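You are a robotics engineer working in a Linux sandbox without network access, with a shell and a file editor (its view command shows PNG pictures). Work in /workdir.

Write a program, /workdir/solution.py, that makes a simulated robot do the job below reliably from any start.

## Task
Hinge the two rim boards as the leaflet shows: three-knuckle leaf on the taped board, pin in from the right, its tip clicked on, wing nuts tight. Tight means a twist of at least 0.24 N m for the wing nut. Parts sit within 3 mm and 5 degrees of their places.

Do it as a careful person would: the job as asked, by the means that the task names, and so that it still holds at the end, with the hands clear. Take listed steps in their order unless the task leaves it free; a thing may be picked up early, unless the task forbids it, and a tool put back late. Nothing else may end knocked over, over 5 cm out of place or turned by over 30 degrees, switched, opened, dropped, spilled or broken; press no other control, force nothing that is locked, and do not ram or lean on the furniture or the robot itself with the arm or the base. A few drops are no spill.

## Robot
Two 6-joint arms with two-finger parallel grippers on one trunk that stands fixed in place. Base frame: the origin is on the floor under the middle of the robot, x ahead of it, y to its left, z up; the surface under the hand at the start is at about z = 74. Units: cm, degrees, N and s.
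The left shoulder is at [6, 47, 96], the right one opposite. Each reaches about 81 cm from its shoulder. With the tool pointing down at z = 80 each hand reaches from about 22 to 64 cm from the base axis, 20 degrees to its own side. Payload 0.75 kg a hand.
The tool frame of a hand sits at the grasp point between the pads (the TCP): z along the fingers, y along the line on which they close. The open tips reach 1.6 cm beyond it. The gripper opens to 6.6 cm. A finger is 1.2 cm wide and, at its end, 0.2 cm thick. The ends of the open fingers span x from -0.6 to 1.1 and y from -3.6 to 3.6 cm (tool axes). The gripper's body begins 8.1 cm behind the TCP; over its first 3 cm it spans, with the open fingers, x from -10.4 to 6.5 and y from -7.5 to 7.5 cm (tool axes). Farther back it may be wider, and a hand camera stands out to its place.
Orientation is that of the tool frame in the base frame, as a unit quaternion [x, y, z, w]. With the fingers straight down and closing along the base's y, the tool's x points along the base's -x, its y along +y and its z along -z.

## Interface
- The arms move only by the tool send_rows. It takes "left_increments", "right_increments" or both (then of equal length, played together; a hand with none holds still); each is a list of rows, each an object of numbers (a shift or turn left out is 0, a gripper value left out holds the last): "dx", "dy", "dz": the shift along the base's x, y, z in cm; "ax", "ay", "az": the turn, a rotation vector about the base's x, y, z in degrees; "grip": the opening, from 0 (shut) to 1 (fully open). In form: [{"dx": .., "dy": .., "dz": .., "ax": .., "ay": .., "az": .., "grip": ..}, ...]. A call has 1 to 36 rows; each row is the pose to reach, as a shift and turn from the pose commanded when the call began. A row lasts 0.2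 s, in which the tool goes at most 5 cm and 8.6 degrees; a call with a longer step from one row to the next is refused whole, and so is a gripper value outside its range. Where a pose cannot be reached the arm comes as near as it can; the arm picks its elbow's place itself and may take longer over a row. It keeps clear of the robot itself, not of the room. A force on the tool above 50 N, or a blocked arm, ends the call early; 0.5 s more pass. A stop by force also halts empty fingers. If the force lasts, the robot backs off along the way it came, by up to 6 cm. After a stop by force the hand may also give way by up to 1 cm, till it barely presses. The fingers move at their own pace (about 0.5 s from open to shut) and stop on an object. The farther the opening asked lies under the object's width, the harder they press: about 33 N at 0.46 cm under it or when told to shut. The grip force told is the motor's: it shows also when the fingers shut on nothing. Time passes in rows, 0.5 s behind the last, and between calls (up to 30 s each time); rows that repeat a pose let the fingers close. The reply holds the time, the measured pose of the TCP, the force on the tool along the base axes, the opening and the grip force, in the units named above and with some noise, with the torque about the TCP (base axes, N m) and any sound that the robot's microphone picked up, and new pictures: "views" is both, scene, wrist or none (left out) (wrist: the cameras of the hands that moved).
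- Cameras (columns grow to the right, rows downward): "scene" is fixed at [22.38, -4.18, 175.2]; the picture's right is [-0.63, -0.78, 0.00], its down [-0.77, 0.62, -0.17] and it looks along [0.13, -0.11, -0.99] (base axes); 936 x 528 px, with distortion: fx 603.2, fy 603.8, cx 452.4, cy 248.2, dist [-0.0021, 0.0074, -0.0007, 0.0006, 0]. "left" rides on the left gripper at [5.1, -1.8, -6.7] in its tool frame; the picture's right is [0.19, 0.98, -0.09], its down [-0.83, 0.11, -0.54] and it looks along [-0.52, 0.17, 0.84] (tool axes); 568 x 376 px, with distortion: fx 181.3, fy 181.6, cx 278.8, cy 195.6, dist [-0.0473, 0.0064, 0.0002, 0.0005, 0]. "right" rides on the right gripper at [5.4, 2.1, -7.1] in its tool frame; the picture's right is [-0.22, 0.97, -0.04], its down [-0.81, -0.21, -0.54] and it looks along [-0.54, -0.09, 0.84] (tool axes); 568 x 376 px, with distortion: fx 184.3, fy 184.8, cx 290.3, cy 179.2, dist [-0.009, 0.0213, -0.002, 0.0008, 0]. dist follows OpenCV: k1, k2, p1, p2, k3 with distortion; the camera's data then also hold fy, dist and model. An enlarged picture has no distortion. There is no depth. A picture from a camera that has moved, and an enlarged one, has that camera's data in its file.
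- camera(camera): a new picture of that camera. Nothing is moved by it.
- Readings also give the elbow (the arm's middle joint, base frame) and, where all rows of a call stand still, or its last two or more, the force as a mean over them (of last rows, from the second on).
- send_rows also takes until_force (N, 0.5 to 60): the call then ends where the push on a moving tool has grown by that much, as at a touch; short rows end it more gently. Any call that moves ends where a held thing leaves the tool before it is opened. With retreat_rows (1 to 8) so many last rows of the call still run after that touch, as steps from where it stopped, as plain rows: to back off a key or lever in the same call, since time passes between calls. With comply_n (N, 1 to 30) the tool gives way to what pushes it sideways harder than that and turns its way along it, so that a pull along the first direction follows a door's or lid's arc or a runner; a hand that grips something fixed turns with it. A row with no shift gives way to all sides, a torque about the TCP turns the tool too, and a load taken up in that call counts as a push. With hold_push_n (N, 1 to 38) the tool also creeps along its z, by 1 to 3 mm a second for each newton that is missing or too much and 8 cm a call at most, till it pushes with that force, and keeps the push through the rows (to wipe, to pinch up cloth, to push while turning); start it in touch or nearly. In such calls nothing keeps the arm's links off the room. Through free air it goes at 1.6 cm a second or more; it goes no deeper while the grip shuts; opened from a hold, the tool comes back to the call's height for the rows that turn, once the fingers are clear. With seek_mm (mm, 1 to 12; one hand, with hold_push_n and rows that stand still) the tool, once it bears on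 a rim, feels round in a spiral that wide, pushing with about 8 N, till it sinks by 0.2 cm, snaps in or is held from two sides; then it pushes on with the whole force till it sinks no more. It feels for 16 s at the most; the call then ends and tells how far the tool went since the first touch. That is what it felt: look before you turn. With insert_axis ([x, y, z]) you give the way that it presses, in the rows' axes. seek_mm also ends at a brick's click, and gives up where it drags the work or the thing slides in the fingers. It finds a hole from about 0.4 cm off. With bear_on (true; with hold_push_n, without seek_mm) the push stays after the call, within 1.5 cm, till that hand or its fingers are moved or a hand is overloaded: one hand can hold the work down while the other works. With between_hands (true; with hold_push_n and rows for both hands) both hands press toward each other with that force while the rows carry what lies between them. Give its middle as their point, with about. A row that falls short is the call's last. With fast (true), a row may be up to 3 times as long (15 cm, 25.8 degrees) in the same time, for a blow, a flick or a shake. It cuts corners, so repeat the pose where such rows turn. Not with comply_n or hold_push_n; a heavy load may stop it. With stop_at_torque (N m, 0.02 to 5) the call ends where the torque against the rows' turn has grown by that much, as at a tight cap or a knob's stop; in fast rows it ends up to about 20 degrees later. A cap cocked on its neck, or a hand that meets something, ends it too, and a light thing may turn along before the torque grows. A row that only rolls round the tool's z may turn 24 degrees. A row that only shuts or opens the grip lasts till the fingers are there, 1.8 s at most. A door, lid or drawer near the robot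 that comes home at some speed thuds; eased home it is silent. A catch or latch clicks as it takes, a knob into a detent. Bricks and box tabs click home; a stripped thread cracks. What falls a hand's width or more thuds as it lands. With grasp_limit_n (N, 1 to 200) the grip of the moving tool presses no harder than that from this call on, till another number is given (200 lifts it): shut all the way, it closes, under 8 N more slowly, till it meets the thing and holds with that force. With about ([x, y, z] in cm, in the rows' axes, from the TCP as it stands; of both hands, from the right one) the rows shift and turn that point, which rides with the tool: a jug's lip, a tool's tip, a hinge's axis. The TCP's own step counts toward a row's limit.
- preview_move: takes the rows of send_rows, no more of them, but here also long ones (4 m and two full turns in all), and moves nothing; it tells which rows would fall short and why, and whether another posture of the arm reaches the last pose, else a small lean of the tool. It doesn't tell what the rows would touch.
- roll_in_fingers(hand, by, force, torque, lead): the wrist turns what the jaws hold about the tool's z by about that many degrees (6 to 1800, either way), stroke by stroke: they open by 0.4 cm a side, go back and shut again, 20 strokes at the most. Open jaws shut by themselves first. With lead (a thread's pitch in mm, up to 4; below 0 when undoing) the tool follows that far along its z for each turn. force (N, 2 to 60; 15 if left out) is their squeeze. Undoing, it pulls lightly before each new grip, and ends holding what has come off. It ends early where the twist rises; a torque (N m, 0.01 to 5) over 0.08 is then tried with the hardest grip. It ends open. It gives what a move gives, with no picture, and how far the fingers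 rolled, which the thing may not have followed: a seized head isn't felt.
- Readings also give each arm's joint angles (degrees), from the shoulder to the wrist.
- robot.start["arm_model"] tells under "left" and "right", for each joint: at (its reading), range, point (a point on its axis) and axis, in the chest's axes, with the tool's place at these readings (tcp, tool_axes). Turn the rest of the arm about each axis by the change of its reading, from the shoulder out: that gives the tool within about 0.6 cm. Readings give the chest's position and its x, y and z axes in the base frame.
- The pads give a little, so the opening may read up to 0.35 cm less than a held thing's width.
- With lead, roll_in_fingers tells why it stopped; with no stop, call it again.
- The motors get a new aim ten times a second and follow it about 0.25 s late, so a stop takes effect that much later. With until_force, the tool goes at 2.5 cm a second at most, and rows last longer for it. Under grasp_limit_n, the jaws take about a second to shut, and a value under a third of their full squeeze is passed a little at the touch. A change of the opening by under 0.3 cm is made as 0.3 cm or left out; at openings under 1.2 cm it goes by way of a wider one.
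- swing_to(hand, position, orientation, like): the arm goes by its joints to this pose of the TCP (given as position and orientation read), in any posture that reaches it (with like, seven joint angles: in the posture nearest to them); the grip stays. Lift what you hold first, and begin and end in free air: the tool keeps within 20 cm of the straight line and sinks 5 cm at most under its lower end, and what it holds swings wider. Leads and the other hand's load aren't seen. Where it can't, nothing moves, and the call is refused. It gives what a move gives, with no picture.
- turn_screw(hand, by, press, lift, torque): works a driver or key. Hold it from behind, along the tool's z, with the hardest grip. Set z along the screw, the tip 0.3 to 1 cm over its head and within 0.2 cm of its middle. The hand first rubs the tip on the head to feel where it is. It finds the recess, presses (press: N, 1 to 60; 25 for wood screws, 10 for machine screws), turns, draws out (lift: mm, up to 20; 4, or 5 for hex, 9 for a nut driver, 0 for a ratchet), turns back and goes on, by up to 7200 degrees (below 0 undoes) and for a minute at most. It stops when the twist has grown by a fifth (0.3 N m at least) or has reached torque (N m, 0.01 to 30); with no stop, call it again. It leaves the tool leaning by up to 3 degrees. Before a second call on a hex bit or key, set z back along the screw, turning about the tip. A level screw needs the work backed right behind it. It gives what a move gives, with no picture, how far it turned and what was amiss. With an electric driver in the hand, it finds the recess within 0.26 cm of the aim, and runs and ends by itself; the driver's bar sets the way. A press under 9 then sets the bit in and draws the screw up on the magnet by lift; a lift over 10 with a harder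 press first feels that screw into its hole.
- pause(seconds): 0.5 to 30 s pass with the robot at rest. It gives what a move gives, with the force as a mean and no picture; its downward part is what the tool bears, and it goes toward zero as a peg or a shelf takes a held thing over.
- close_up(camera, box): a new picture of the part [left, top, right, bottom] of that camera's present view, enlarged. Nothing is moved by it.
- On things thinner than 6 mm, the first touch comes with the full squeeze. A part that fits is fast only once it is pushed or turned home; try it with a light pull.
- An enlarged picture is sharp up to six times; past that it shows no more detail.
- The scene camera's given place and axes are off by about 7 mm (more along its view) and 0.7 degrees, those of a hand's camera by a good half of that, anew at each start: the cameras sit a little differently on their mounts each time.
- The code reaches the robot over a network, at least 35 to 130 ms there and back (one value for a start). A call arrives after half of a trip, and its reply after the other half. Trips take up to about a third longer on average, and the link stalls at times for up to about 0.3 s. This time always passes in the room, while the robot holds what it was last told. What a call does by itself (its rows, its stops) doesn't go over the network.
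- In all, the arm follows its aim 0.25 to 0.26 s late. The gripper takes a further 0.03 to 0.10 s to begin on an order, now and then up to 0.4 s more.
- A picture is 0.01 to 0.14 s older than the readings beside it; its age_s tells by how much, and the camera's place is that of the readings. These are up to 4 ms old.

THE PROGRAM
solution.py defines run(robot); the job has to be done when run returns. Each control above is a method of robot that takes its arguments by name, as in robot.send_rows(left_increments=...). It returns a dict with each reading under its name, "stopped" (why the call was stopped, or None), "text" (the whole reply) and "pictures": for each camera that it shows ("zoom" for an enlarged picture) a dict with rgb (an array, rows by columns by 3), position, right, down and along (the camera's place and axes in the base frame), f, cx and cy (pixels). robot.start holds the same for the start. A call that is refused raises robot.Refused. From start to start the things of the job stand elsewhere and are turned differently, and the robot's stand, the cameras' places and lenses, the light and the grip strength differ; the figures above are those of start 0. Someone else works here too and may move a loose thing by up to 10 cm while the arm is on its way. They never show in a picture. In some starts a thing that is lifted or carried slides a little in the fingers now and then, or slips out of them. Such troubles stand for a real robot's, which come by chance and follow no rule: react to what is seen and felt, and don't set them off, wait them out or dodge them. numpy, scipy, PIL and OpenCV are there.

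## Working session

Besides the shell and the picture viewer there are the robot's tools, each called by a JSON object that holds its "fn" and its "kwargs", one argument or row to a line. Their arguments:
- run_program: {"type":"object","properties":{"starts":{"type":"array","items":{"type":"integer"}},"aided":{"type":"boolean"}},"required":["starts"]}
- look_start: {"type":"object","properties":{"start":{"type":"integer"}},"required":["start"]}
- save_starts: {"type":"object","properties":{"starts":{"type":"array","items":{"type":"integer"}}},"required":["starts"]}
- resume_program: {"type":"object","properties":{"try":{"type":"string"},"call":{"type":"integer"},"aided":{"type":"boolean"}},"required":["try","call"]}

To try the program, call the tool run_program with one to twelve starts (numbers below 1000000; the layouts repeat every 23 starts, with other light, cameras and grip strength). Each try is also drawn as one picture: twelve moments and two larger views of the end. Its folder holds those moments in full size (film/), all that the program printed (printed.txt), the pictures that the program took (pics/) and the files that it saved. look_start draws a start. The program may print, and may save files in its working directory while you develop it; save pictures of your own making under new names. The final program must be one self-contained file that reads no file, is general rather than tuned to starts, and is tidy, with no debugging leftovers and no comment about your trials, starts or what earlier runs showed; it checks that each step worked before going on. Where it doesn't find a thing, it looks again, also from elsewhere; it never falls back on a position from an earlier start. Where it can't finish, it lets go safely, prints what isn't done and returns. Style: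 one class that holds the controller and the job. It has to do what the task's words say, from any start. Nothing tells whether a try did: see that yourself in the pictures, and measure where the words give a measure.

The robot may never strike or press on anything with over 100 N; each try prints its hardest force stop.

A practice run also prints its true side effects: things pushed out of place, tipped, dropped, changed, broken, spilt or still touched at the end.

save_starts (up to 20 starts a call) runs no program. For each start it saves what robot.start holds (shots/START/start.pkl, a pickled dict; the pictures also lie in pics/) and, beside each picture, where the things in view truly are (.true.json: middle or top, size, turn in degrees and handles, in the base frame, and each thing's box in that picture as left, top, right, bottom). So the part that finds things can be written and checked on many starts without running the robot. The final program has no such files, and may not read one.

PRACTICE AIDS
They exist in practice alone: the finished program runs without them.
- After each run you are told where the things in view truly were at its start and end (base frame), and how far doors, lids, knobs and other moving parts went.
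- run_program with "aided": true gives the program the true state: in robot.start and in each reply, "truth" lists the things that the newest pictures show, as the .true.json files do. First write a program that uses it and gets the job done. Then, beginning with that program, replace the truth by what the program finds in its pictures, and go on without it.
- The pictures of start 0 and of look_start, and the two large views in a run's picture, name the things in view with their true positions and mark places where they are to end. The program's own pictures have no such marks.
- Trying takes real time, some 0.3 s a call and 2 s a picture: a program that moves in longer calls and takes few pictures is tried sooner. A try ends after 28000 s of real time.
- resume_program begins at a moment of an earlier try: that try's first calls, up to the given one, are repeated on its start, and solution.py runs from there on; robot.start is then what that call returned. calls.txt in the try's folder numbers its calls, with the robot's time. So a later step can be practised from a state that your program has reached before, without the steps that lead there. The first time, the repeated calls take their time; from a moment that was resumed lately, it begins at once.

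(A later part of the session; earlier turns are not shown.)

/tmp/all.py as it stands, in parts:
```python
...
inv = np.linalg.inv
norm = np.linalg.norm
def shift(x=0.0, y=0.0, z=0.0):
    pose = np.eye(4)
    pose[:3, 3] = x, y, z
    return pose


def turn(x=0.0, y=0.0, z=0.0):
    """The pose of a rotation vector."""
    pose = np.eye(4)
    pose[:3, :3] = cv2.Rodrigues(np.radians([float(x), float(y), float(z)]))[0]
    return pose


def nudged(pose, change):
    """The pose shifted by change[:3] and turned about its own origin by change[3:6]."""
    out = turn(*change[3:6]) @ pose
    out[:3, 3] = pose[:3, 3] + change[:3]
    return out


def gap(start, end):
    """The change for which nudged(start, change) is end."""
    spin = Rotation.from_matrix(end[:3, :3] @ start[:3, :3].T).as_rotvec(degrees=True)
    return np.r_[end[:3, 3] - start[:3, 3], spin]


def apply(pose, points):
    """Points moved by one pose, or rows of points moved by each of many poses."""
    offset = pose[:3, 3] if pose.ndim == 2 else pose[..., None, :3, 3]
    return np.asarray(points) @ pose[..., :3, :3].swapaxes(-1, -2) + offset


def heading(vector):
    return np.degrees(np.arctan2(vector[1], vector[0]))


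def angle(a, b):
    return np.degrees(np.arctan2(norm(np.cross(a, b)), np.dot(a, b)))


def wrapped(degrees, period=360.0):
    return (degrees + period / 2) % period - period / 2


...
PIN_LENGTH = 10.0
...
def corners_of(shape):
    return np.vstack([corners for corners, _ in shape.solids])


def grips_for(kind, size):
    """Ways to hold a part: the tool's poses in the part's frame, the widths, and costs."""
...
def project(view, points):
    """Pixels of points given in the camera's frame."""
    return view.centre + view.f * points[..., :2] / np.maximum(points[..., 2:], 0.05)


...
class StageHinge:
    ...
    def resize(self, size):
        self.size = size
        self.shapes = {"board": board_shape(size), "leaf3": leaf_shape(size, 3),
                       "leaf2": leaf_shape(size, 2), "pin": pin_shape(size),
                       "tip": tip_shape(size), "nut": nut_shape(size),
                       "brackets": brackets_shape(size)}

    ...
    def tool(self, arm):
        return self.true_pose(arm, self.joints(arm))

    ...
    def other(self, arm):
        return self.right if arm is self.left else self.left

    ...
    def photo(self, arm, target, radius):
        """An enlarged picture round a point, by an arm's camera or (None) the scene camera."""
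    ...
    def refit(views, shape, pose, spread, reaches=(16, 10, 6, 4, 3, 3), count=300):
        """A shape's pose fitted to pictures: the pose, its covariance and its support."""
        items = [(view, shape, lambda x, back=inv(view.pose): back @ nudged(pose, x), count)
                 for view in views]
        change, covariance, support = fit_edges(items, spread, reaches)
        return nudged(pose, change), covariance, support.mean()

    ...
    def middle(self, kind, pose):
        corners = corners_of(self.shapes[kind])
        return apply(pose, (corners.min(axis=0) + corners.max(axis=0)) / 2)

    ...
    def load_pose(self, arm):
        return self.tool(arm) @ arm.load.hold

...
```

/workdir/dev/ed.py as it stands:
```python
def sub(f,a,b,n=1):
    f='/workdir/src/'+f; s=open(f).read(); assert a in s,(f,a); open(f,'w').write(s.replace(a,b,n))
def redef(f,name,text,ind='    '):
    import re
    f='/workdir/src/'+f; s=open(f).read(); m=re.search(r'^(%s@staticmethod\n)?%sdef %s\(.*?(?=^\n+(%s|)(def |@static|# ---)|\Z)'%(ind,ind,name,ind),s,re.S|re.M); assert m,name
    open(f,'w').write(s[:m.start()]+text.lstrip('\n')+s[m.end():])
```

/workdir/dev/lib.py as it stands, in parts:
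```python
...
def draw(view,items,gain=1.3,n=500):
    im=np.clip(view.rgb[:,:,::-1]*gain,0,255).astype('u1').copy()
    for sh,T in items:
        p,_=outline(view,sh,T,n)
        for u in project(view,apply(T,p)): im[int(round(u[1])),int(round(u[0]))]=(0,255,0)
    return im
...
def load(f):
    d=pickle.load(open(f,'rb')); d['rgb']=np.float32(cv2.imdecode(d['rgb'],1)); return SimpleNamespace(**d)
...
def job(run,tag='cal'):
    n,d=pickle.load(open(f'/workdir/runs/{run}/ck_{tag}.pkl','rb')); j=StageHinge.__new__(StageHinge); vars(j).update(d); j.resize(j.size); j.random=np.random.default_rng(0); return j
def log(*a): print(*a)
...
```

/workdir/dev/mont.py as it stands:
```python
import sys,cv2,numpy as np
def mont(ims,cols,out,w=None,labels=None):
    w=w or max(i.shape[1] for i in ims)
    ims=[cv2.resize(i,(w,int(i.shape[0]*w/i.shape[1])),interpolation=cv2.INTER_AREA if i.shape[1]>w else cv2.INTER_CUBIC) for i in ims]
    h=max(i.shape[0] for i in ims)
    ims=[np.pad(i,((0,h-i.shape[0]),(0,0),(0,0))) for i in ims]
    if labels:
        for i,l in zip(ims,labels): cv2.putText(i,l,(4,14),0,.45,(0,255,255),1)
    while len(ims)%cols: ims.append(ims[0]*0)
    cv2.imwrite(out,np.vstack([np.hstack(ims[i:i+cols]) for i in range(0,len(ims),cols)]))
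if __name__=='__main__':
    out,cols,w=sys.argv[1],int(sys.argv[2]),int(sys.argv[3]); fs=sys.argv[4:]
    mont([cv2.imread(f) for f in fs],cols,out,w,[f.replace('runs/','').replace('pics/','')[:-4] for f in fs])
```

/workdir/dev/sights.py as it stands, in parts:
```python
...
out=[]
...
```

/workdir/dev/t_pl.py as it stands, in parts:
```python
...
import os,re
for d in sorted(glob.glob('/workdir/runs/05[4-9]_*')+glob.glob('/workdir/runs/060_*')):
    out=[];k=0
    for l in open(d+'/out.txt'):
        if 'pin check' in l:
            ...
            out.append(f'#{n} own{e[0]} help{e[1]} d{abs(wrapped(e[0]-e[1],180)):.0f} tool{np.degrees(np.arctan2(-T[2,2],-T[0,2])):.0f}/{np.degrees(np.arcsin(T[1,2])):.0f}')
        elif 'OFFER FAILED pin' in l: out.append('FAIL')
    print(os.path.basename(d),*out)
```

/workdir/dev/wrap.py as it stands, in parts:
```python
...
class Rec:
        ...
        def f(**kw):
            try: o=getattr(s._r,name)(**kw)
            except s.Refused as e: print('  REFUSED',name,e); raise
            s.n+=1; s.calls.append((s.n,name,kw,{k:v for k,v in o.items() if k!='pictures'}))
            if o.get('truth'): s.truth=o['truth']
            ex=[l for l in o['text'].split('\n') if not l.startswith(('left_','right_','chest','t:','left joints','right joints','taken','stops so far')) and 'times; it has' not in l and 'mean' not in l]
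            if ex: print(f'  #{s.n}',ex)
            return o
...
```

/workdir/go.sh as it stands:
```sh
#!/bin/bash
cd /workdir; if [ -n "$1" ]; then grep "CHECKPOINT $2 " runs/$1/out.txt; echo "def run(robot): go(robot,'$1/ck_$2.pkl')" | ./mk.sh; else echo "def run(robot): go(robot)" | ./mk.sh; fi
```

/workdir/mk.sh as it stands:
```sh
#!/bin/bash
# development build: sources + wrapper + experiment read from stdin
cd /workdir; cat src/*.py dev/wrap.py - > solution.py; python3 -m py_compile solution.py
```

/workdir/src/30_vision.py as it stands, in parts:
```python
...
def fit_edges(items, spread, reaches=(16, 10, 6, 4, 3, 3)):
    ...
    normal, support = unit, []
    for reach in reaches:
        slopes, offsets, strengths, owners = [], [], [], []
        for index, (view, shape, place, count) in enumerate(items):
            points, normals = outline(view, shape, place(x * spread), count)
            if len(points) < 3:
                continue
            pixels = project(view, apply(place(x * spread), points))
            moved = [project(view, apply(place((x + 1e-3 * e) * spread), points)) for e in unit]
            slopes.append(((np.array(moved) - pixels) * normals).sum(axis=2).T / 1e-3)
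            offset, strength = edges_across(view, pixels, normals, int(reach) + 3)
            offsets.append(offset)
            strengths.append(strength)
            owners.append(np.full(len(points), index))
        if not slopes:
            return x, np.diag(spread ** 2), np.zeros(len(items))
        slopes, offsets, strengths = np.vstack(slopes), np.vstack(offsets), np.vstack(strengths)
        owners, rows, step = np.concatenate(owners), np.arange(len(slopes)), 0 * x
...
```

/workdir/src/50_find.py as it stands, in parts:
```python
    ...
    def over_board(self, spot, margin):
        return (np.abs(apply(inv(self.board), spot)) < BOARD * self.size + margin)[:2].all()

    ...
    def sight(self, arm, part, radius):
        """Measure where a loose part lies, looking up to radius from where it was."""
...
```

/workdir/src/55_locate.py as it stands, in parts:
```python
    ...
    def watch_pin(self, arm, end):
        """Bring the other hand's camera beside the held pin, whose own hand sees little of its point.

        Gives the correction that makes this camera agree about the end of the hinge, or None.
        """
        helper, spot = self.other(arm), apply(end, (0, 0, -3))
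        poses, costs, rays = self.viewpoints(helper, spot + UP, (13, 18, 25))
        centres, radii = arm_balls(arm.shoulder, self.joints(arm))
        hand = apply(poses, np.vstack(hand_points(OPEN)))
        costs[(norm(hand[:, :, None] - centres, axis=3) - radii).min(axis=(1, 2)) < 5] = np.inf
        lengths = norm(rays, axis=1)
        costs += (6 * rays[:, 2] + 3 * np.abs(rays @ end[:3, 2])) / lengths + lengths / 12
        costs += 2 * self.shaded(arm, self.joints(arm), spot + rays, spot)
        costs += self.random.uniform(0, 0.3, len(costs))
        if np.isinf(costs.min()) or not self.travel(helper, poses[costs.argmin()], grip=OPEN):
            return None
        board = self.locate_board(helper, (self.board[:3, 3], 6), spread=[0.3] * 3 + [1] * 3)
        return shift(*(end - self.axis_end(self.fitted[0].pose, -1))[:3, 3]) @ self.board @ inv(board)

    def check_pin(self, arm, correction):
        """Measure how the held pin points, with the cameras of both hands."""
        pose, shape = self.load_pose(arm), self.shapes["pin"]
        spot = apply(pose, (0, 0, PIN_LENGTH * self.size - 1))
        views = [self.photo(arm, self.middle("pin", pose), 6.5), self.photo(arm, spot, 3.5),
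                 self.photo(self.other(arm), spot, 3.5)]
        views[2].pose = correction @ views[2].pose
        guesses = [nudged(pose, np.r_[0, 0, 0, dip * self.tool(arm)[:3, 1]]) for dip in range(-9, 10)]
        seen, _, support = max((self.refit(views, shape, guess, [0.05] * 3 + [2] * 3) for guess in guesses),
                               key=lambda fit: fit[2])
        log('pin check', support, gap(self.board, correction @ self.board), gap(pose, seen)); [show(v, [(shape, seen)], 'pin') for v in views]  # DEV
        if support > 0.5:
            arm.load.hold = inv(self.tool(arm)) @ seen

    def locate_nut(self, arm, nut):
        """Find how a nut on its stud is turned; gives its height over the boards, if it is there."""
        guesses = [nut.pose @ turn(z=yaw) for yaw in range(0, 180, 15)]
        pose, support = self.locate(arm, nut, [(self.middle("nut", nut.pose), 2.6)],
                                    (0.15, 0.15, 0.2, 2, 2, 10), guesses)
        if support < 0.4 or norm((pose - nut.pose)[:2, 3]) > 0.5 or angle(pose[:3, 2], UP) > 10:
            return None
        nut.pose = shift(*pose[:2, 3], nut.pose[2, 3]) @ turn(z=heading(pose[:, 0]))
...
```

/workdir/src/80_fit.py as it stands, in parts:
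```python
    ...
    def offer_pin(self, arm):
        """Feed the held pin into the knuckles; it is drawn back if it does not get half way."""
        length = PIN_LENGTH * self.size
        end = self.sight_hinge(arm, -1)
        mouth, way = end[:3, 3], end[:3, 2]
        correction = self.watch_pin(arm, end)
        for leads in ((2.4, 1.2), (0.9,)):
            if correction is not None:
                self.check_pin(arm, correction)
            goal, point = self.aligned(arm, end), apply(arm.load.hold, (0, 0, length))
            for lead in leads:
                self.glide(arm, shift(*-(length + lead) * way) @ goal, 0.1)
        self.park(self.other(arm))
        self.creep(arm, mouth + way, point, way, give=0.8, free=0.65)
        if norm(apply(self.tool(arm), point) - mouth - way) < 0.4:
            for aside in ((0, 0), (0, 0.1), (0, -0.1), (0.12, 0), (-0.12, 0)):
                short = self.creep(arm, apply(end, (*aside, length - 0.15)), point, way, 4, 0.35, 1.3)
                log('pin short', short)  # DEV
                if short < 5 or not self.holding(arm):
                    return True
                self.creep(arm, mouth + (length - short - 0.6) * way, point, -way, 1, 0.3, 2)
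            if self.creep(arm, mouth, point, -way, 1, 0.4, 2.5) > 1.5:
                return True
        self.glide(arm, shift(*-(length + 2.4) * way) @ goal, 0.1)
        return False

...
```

View /workdir/dev/a.jpg

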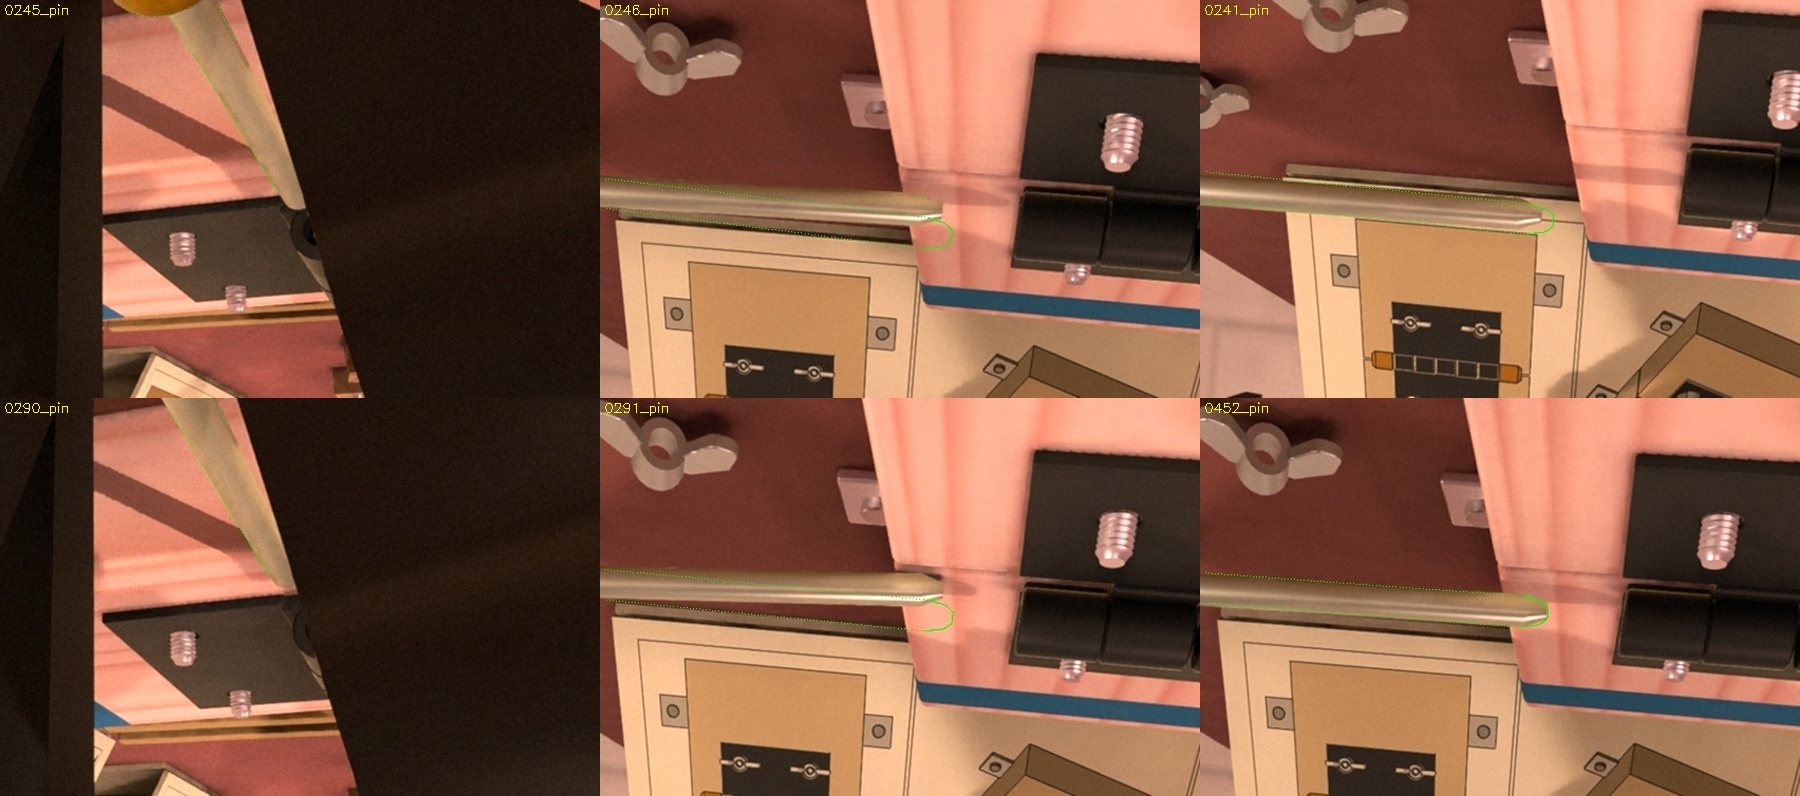

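```bash
cd /workdir && cat > /tmp/e.py <<'E'
import sys; sys.path.insert(0,'/workdir/dev')
from ed import *
sub('55_locate.py','''        costs += (6 * rays[:, 2] + 3 * np.abs(rays @ end[:3, 2])) / lengths + lengths / 12
''','''        own_ray = apply(self.tool(arm), arm.mount[:3, 3]) - spot
        parallax = heading((rays @ end[:3, :2]).T) - heading(own_ray @ end[:3, :2])
        costs += 8 * np.cos(np.radians(parallax)) ** 2
        costs += (2 * rays[:, 2] + 3 * np.abs(rays @ end[:3, 2])) / lengths + lengths / 12
''')
redef('55_locate.py','check_pin','''
    def check_pin(self, arm, correction):
        """Measure how the held pin points, with the cameras of both hands.

        They may disagree a little about how far out the point is, which does not matter.
        """
        pose, shape = self.load_pose(arm), self.shapes["pin"]
        spot = apply(pose, (0, 0, PIN_LENGTH * self.size - 1))
        views = [self.photo(arm, self.middle("pin", pose), 6.5), self.photo(arm, spot, 3.5),
                 self.photo(self.other(arm), spot, 3.5)]
        eye, fits = correction @ views[2].pose, []
        for slide, dip in product((0, -0.15, 0.15, -0.3, 0.3), range(-8, 9)):
            views[2].pose = shift(*slide * pose[:3, 2]) @ eye
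            guess = nudged(pose, np.r_[0, 0, 0, dip * self.tool(arm)[:3, 1]])
            fits.append(self.refit(views, shape, guess, [0.05] * 3 + [2] * 3))
        seen, _, support = max(fits, key=lambda fit: fit[2])
        slide = (0, -0.15, 0.15, -0.3, 0.3)[np.argmax([fit[2] for fit in fits]) // 17]; views[2].pose = shift(*slide * pose[:3, 2]) @ eye  # DEV
        log('pin check', support, gap(self.board, correction @ self.board), gap(pose, seen), slide); [show(v, [(shape, seen)], 'pin') for v in views]  # DEV
        if support > 0.5:
            arm.load.hold = inv(self.tool(arm)) @ seen
''')
E
python3 /tmp/e.py; cd dev; cat > t_pin.py <<'E'
from lib import *
import lib,os
ims=[]; last={}
def show(v,items,tag): last['v']=(v,items)
def lg(*a): last['l']=a
lib.show=show; lib.log=lg
for d in sorted(glob.glob('/workdir/runs/05[48]_*')+glob.glob('/workdir/runs/060_*')):
    run=os.path.basename(d); j=job(run,'s2'); out=[];k=0
    for l in open(d+'/out.txt'):
        if ' load pin' in l: nl=int(l.split()[0][1:])
        if 'OFFER FAILED pin' in l: out.append('FAIL')
        if 'pin check' not in l: continue
        k+=1
        if k%2: continue
        n=int(l.split()[0][1:]); vs=[load(f'{d}/v/{i:04d}.pkl') for i in (n-2,n-1,n)]; vl=load(f'{d}/v/{nl:04d}.pkl')
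        g=grips_for('pin',j.size); P=[vl.tools[1]@inv(p) for p in g.poses]; P=[p for p in P if angle(p[:3,2],j.board[:3,1])<7]
        if not P: continue
        hold=inv(vl.tools[1])@max((j.refit([vl],j.shapes['pin'],p,[.1]*3+[3]*3,(24,16,10,6,4,4,4)) for p in P),key=lambda f:f[2])[0]
        a=j.right; a.load=SimpleNamespace(kind='pin',hold=hold); it=iter(vs)
        j.photo=lambda *x:next(it); j.tool=lambda arm:vs[0].tools[arm.side<0]
        c=np.array(l.split('[')[1].split(']')[0].split(),float); t=time.time()
        j.check_pin(a,nudged(j.board,c)@inv(j.board)); L=last['l']
        e=inv(vs[0].tools[1])@j.load_pose(a)
        out.append(f'#{n}({L[1]:.2f} s{L[4]} skew{np.degrees(np.arcsin(e[1,2])):.1f})')
        v,items=last['v']; im=draw(v,[(s,inv(v.pose)@T) for s,T in items]); u=project(v,apply(inv(v.pose)@items[0][1],[(0,0,9.5*j.size)]))[0].astype(int)
        im=cv2.copyMakeBorder(im,100,100,100,100,0)[u[1]+50:u[1]+150,u[0]+20:u[0]+180].copy(); cv2.putText(im,f'{run[-3:]} {n}',(2,12),0,.4,(0,255,255)); ims.append(im)
    print(run[-3:],*out,end=' | ',flush=True)
print(time.time()-t)
ims+=[0*ims[0]]*(-len(ims)%8); cv2.imwrite('a.jpg',cv2.resize(np.vstack([np.hstack(ims[i:i+8]) for i in range(0,len(ims),8)]),None,fx=1.3,fy=1.3))
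E
timeout 570 python3 t_pin.py
```

```text
152 #204(0.82 s-0.15 skew0.7) | 153 | 154 #318(0.73 s0 skew-0.1) | 155 #281(0.56 s0.3 skew0.3) | 157 #266(0.69 s0 skew-0.7) | 159 #307(0.69 s0.15 skew-0.2) | 160 #386(0.83 s0.3 skew-0.3) | 163 #210(0.84 s0 skew0.4) | 167 #342(0.82 s0.15 skew-1.3) | 174 #248(0.83 s0.15 skew0.2) | 180 #249(0.79 s0 skew-0.3) FAIL #903(0.76 s-0.15 skew0.6) FAIL #965(0.79 s0 skew0.0) | 182 #281(0.69 s0 skew-0.3) | 183 #220(0.69 s0 skew1.4) | 190 #325(0.78 s0.15 skew0.0) | 197 #234(0.75 s0.15 skew-0.0) FAIL #283(0.75 s0 skew0.2) | 198 #209(0.71 s-0.15 skew-0.9) | 199 #246(0.74 s0 skew-0.1) FAIL #308(0.74 s0 skew0.7) FAIL #376(0.76 s0.15 skew-0.4) FAIL #436(0.81 s0 skew-0.5) | 200 #287(0.77 s0.3 skew0.5) | 203 #242(0.68 s-0.15 skew-0.3) | 205 #246(0.65 s-0.15 skew0.5) FAIL #291(0.70 s0 skew0.1) FAIL #332(0.69 s0.3 skew1.7) FAIL #378(0.67 s0.3 skew1.3) FAIL #452(0.67 s0 skew-0.6) | 206 #502(0.72 s0.15 skew0.4) | 220 #217(0.85 s0.15 skew0.7) | 222 #274(0.78 s0 skew1.8) #606(0.78 s0 skew0.3) FAIL #659(0.74 s0 skew-0.3) | 223 #314(0.75 s0.15 skew-0.1) | 2.712545871734619
```

View /workdir/dev/a.jpg

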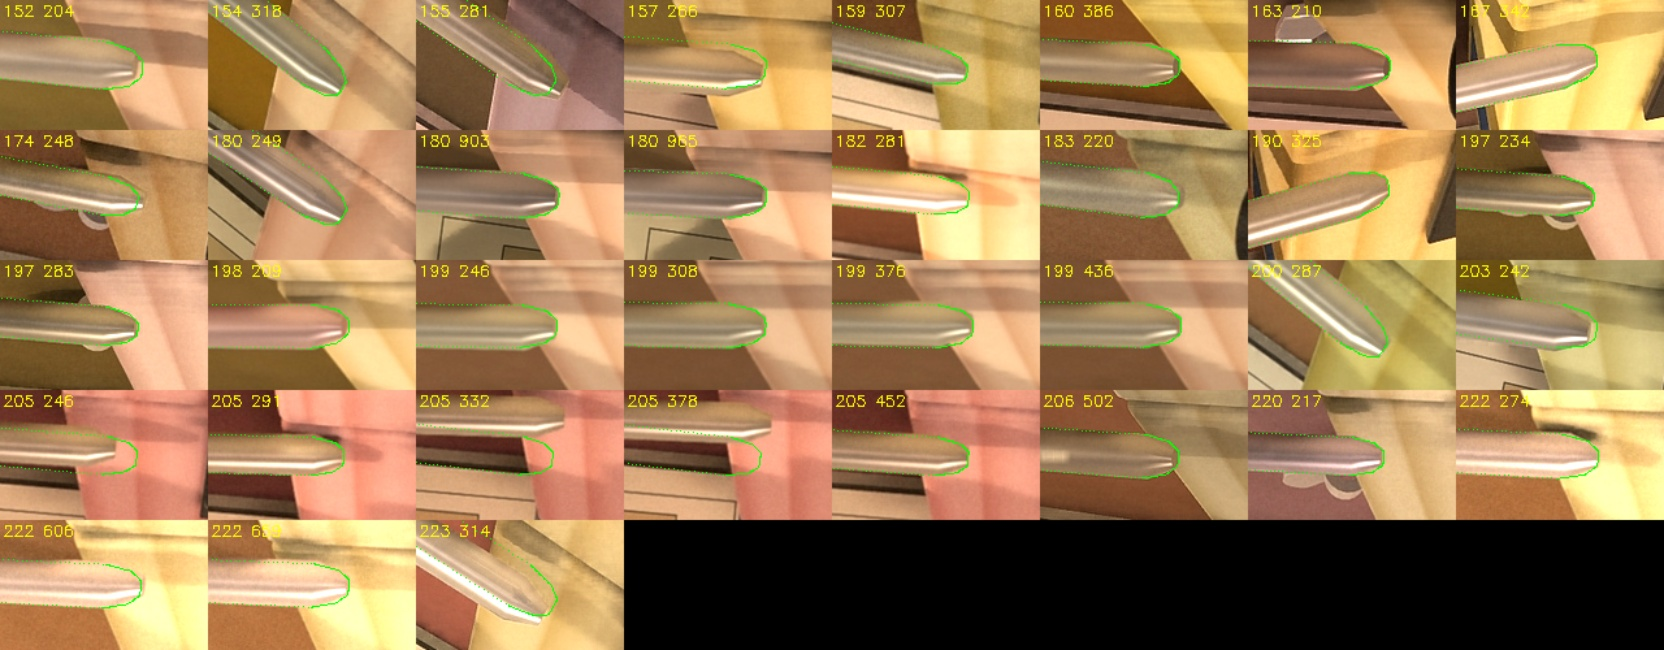

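```bash
cd /workdir && sed -n '1,/^def fit_edges/p' src/30_vision.py; cd dev; cat > t_df.py <<'E'
from lib import *
ims=[]
for run,n in (('060_start205',246),('060_start205',332),('060_start223',314),('054_start155',281),('058_start183',220),('060_start222',274)):
    view,before=[load(f'/workdir/runs/{run}/v/{i:04d}.pkl') for i in (n,n-5)]
    scale = before.f / view.f
    warp = np.c_[scale * np.eye(2), before.centre - scale * view.centre]
    old = cv2.warpAffine(before.rgb, warp, view.rgb.shape[1::-1], view.rgb.copy(), cv2.INTER_LINEAR | cv2.WARP_INVERSE_MAP, cv2.BORDER_TRANSPARENT)
    change = norm(cv2.GaussianBlur(view.rgb - old, (0, 0), 1), axis=2)
    ims.append(np.uint8(np.clip(change*8,0,255)))
cv2.imwrite('a.jpg',cv2.resize(np.vstack([np.hstack(ims[:3]),np.hstack(ims[3:])]),None,fx=.75,fy=.75))
E
python3 t_df.py
```

```text
# ---------------------------------------------------------------- vision


def make_view(picture):
    """A picture with its lens and the pose of its camera as the robot reads it."""
    pose = np.eye(4)
    pose[:3] = np.array([picture[key] for key in ("right", "down", "along", "position")]).T
    return SimpleNamespace(rgb=np.float32(picture["rgb"]), f=picture["f"], pose=pose,
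                           centre=np.array([picture["cx"], picture["cy"]]), blockers=[])


def project(view, points):
    """Pixels of points given in the camera's frame."""
    return view.centre + view.f * points[..., :2] / np.maximum(points[..., 2:], 0.05)


def sample(image, pixels):
    return cv2.remap(image, np.float32(pixels), None, cv2.INTER_LINEAR,
                     borderMode=cv2.BORDER_REPLICATE)


def hidden(points, eye, solids, margin):
    """Which points the solids, grown by margin, hide from the eye."""
    out = np.zeros(len(points), bool)
    for _, planes in solids:
        room = margin - planes[:, :3] @ eye - planes[:, 3]
        rate = (points - eye) @ planes[:, :3].T + 1e-12
        reach = room / rate
        enter = np.where(rate < 0, reach, 0).max(axis=1)
        leave = np.where(rate > 0, reach, 1).min(axis=1)
        out |= np.maximum(enter, 0) < np.minimum(leave, 1)
    return out


def outline(view, shape, pose, count=300, whole=False):
    """Visible edge points (shape's frame) and their normals in the picture.

    pose is that of the shape in the camera's frame; so are those of view.blockers.
    With whole, points that lie behind these or outside the picture are kept.
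    """
    eye = inv(pose)[:3, 3]
    lines = list(shape.marks)
    for corners, planes in shape.solids:
        ahead = -planes[np.argmax(planes[:, :3] @ eye + planes[:, 3]), :3]
        rays = corners - eye
        flat = rays @ np.linalg.svd(ahead[None])[2][1:].T / (rays @ ahead)[:, None]
        order = cv2.convexHull(np.float32(flat - flat.mean(axis=0)), returnPoints=False)[:, 0]
        lines.append(corners[np.r_[order, order[0]]])
    starts = np.vstack([line[:-1] for line in lines])
    steps = np.vstack([np.diff(line, axis=0) for line in lines])
    weights = 1 + 4 * (starts[:, 2] + steps[:, 2] / 2 > shape.point)
    run = np.r_[0, np.cumsum(weights * norm(steps, axis=1))]
    places = np.interp((np.arange(count) + 0.5) / count * run[-1], run, np.arange(len(run)))
    which = places.astype(int)
    points = starts[which] + (places - which)[:, None] * steps[which]
    seen = apply(pose, points)
    pixels = project(view, seen)
    along = project(view, apply(pose, points + 0.01 * steps[which])) - pixels
    normals = along[:, ::-1] * (1, -1) / (norm(along, axis=1)[:, None] + 1e-12)
    keep = (seen[:, 2] > 1) & ~hidden(points, eye, shape.solids, -0.01)
    if whole:
        return points[keep], normals[keep]
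    keep &= ((pixels > 4) & (pixels < np.array(view.rgb.shape[1::-1]) - 5)).all(axis=1)
    for other, place, margin in view.blockers:
        back = inv(place)
        keep &= ~hidden(apply(back, seen), back[:3, 3], other.solids, margin)
    return points[keep], normals[keep]


def contrast(step, level):
    """Relative colour steps, with changes of hue counted above those that shadows make."""
    ratio = step / (level + 12)
    grey = ratio.mean(axis=-1, keepdims=True)
    return 0.6 * grey + 1.6 * (ratio - grey)


def edges_across(view, pixels, normals, reach):
    """Offsets and strengths (0 to 1) of the edges on the normals, within reach pixels."""
    offsets = np.arange(-max(reach, 18) - 3, max(reach, 18) + 4)
    spots = pixels[:, None] + offsets[:, None] * normals[:, None]
    aside = (normals[:, ::-1] * (1, -1))[:, None]
    strip = sum(sample(view.rgb, spots + k * aside) for k in (-2.4, -1.2, 0, 1.2, 2.4)) / 5
    strip = cv2.GaussianBlur(strip, (7, 1), 1.0)
    slope = norm(strip[:, 3:-1] - strip[:, 1:-3], axis=2)
    before, after = strip[:, 1:-5], strip[:, 5:-1]
    size = norm(contrast(after - before, (after + before) / 2), axis=2)
    low, mid, high = slope[:, :-2], slope[:, 1:-1], slope[:, 2:]
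    peak = (mid > low) & (mid >= high)
    fine = np.where(peak, 0.5 * (low - high) / np.minimum(low - 2 * mid + high, -1e-6), 0)
    floor = 0.05 + 2 * np.percentile(size, 30)
    near = np.abs(offsets[3:-3]) <= reach
    return (offsets[3:-3] + fine)[:, near], (peak * size ** 3 / (size ** 3 + floor ** 3))[:, near]


def fit_edges(items, spread, reaches=(16, 10, 6, 4, 3, 3)):
```

View /workdir/dev/a.jpg

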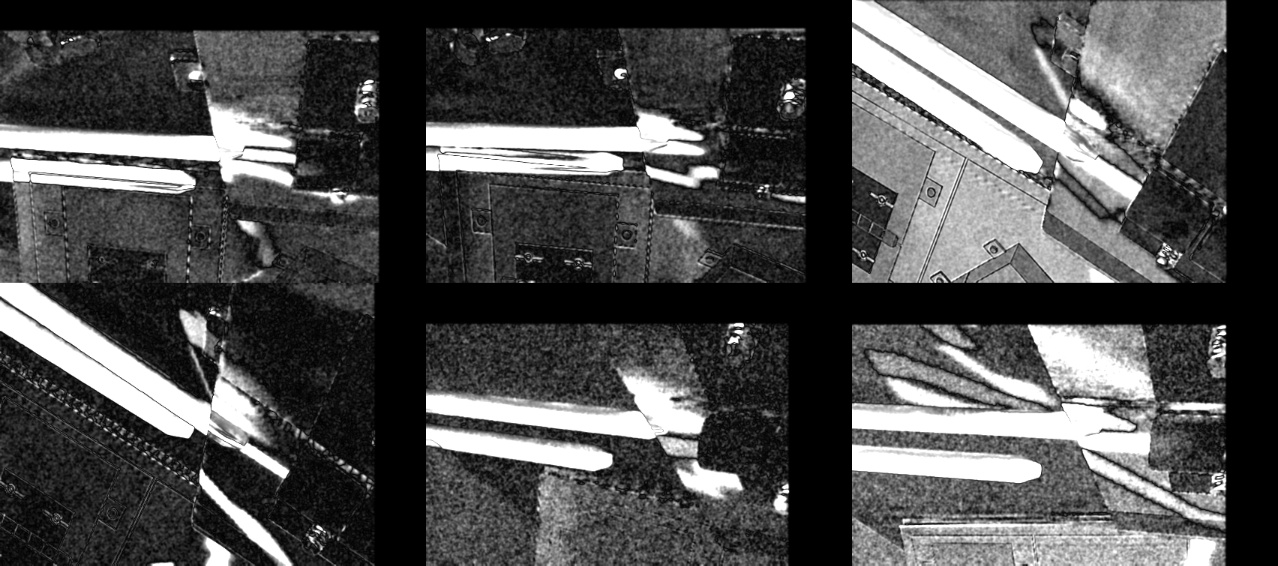

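```bash
cd /workdir && cat > /tmp/e.py <<'E'
import sys; sys.path.insert(0,'/workdir/dev')
from ed import *
redef('55_locate.py','check_pin','''
    def check_pin(self, arm, correction, views):
        """Measure how the held pin points, from earlier views and new ones by both hands.

        The two cameras may disagree a little about how far out the point is.
        """
        hold, shape, pose = arm.load.hold, self.shapes["pin"], self.load_pose(arm)
        spot, back = apply(pose, (0, 0, PIN_LENGTH * self.size - 1)), inv(self.tool(arm))
        views += [moved(self.photo(arm, self.middle("pin", pose), 6.5), back),
                  moved(self.photo(arm, spot, 3.5), back),
                  moved(self.photo(self.other(arm), spot, 3.5), back @ correction)]
        fits = []
        for slide, dip in product((0, -0.15, 0.15, -0.3, 0.3), range(-7, 8)):
            slid = [moved(view, shift(*slide * (i % 3 == 2) * hold[:3, 2])) for i, view in enumerate(views)]
            seen, _, support = self.refit(slid, shape, nudged(hold, np.r_[0, 0, 0, 0, dip, 0]),
                                          [0.05] * 3 + [1, 2, 1])
            fits.append((support - 0.005 * angle(seen[:3, 2], hold[:3, 2]), seen))
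        support, seen = max(fits, key=lambda fit: fit[0])
        slide = (0, -0.15, 0.15, -0.3, 0.3)[np.argmax([fit[0] for fit in fits]) // 15]  # DEV
        log('pin check', support, gap(self.board, correction @ self.board), gap(pose, self.tool(arm) @ seen), slide); [show(v, [(shape, seen)], 'pin') for v in views[-3:-1] + [moved(views[-1], shift(*slide * hold[:3, 2]))]]  # DEV
        if support > 0.5:
            arm.load.hold = seen
''')
sub('30_vision.py','''def project(''','''def moved(view, change):
    """The same picture, with its camera taken to be elsewhere."""
    return SimpleNamespace(**{**vars(view), "pose": change @ view.pose})


def project(''')
sub('30_vision.py','''            moved = [project(view, apply(place((x + 1e-3 * e) * spread), points)) for e in unit]
            slopes.append(((np.array(moved)''','''            varied = [project(view, apply(place((x + 1e-3 * e) * spread), points)) for e in unit]
            slopes.append(((np.array(varied)''')
sub('80_fit.py','''        correction = self.watch_pin(arm, end)''','''        correction, views = self.watch_pin(arm, end), []''')
sub('80_fit.py','''self.check_pin(arm, correction)''','''self.check_pin(arm, correction, views)''')
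E
python3 /tmp/e.py; cd dev; python3 - <<'E'
s=open('t_pin.py').read()
s=s.replace("it=iter(vs)","v0=[load(f'{d}/v/{i:04d}.pkl') for i in (n-7,n-6,n-5)]; it=iter(v0+vs)")
s=s.replace("j.check_pin(a,nudged(j.board,c)@inv(j.board));","C=nudged(j.board,c)@inv(j.board); V=[]; j.tool=lambda arm:v0[0].tools[arm.side<0]; j.check_pin(a,C,V); j.tool=lambda arm:vs[0].tools[arm.side<0]; j.check_pin(a,C,V);")
s=s.replace("s{L[4]} skew","s{L[4]} d{norm(L[3][3:]):.1f} k")
open('t_pin.py','w').write(s)
E
timeout 570 python3 t_pin.py
```

```text
152 #204(0.83 s-0.15 d0.4 k0.4) | 153 | 154 #318(0.75 s-0.15 d0.5 k-0.1) | 155 #281(0.58 s0 d0.8 k0.4) | 157 #266(0.80 s-0.3 d0.3 k-0.8) | 159 #307(0.73 s0.15 d0.2 k-0.3) | 160 #386(0.80 s0.3 d0.2 k-0.3) | 163 #210(0.82 s-0.15 d0.2 k0.5) | 167 #342(0.85 s0 d0.3 k-1.5) | 174 #248(0.83 s0 d0.5 k0.1) | 180 #249(0.73 s0 d0.2 k-0.4) FAIL #903(0.63 s0.15 d0.7 k-0.3) FAIL #965(0.75 s0 d0.7 k-0.0) | 182 #281(0.69 s0 d0.4 k-0.4) | 183 #220(0.70 s0.15 d0.0 k0.6) | 190 #325(0.76 s0.15 d0.1 k-0.2) | 197 #234(0.75 s0.15 d0.4 k-0.1) FAIL #283(0.73 s0 d0.4 k0.4) | 198 #209(0.74 s-0.15 d1.7 k-0.9) | 199 #246(0.79 s-0.3 d0.2 k-0.2) FAIL #308(0.76 s-0.15 d0.2 k-0.1) FAIL #376(0.81 s0 d0.1 k-0.4) FAIL #436(0.86 s0 d0.2 k-0.5) | 200 #287(0.78 s0.3 d0.1 k0.6) | 203 #242(0.78 s-0.15 d0.6 k-0.4) | 205 #246(0.71 s-0.15 d0.1 k0.4) FAIL #291(0.71 s0 d3.3 k0.1) FAIL #332(0.69 s0.3 d0.0 k1.8) FAIL #378(0.67 s0.3 d0.2 k1.4) FAIL #452(0.74 s0 d0.6 k-0.7) | 206 #502(0.73 s0.15 d0.3 k0.3) | 220 #217(0.86 s0.15 d0.3 k0.4) | 222 #274(0.79 s0 d0.2 k1.2) #606(0.77 s0 d0.1 k0.1) FAIL #659(0.76 s0 d0.3 k-0.0) | 223 #314(0.75 s0.3 d0.2 k0.3) | 8.583478212356567
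```

View /workdir/dev/a.jpg

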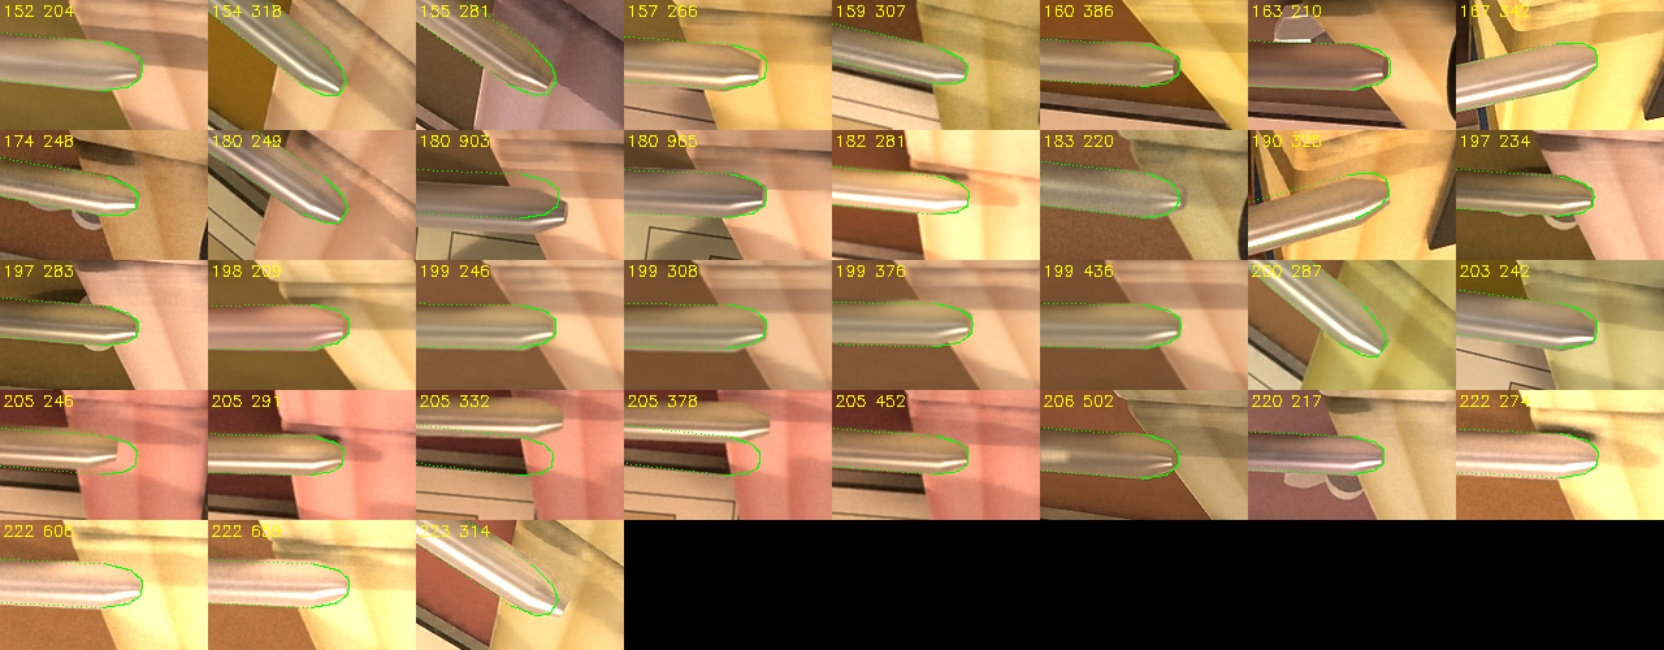

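```bash
cd /workdir && cat > /tmp/e.py <<'E'
import sys; sys.path.insert(0,'/workdir/dev')
from ed import *
redef('55_locate.py','check_pin','''
    def check_pin(self, arm, correction, views):
        """Measure how the held pin points, from earlier views and new ones by both hands.

        The pin may dip between the pads, but hardly lies askew to them. The two cameras may
        disagree a little about how far out its point is.
        """
        hold, shape, pose = arm.load.hold, self.shapes["pin"], self.load_pose(arm)
        spot, back = apply(pose, (0, 0, PIN_LENGTH * self.size - 1)), inv(self.tool(arm))
        views += [moved(self.photo(arm, self.middle("pin", pose), 6.5), back),
                  moved(self.photo(arm, spot, 3.5), back),
                  moved(self.photo(self.other(arm), spot, 3.5), back @ correction)]
        fits, spread = [], (0.05, 0.05, 0.05, 1, 2, 1)
        for slide, dip in product((0, -0.15, 0.15, -0.3, 0.3), range(-7, 8)):
            slid = list(views)
            slid[2::3] = [moved(view, shift(*slide * hold[:3, 2])) for view in views[2::3]]
            seen, _, support = self.refit(slid, shape, nudged(hold, np.r_[0, 0, 0, 0, dip, 0]), spread)
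            merit = support - 0.005 * angle(seen[:3, 2], hold[:3, 2]) - 65 * seen[1, 2] ** 2
            fits.append((merit, seen, slid[-3:]))
        merit, seen, newest = max(fits, key=lambda fit: fit[0])
        if merit > 0.45:
            arm.load.hold = self.refit(newest, shape, seen, spread, (10, 6, 4, 3, 3))[0]
        log('pin check', merit, gap(self.board, correction @ self.board), gap(pose, self.load_pose(arm)), round(57.3 * arm.load.hold[1, 2], 1)); [show(v, [(shape, arm.load.hold)], 'pin') for v in newest]  # DEV
''')
sub('55_locate.py','costs += self.random.uniform(0, 0.3, len(costs))','costs += self.random.uniform(0, 1, len(costs))')
E
python3 /tmp/e.py; cd dev; sed -i 's/ s{L\[4\]}//' t_pin.py; timeout 575 python3 t_pin.py | tr '|' '\n' | grep -E "205|180|167|222"
```

```text
 167 #342(0.80 d0.1 k-1.5) 
 180 #249(0.72 d0.3 k-0.3) FAIL #903(0.64 d0.7 k-0.2) FAIL #965(0.75 d0.8 k-0.0) 
 205 #246(0.70 d0.4 k0.3) FAIL #291(0.73 d0.6 k0.0) FAIL #332(0.64 d0.5 k1.2) FAIL #378(0.65 d4.0 k0.1) FAIL #452(0.72 d0.7 k-0.6) 
 222 #274(0.77 d0.9 k1.5) #606(0.77 d0.7 k0.4) FAIL #659(0.76 d0.6 k-0.0) 
```

```bash
cd /workdir && cat > /tmp/e.py <<'E'
import sys; sys.path.insert(0,'/workdir/dev')
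from ed import *
redef('50_find.py','resting','''
    def resting(self, kind, pose, view):
        """A seen pose set on the surface under it, along the line of sight.

        Leaves and pin may lie on rests, and are only lifted out of the surface. A nut that has
        rolled on to a wing is taken nearly level, one finger down at that wing.
        """
        small = kind in ("nut", "tip")
        lowest = apply(pose, corners_of(self.shapes[kind]))[:, 2].min()
        ray = pose[:3, 3] - view.pose[:3, 3]
        above = lowest - (self.board[2, 3] if self.over_board(pose[:3, 3], 0) else self.table)
        if -1.5 < above < (0.45 if small else -0.15):
            pose = shift(*ray * (np.clip(0.3 * above, -0.05, 1) - above) / ray[2]) @ pose
        if small and abs(pose[2, 2]) < 0.7:
            pose = pose @ turn(z=0.7 * wrapped(heading(pose[2, :2]), 180) + 180 * (pose[2, 0] > 0))
        return pose
''')
E
python3 /tmp/e.py; ./go.sh; python3 -c "
for n in (245,244,243,242,241,240,239,238,237,236,235,234): print(n,n%23,end=' | ')"; df -h /workdir | tail -1
```

```text
245 15 | 244 14 | 243 13 | 242 12 | 241 11 | 240 10 | 239 9 | 238 8 | 237 7 | 236 6 | 235 5 | 234 4 | /dev/vda        252G   11G   71G  13% /
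```

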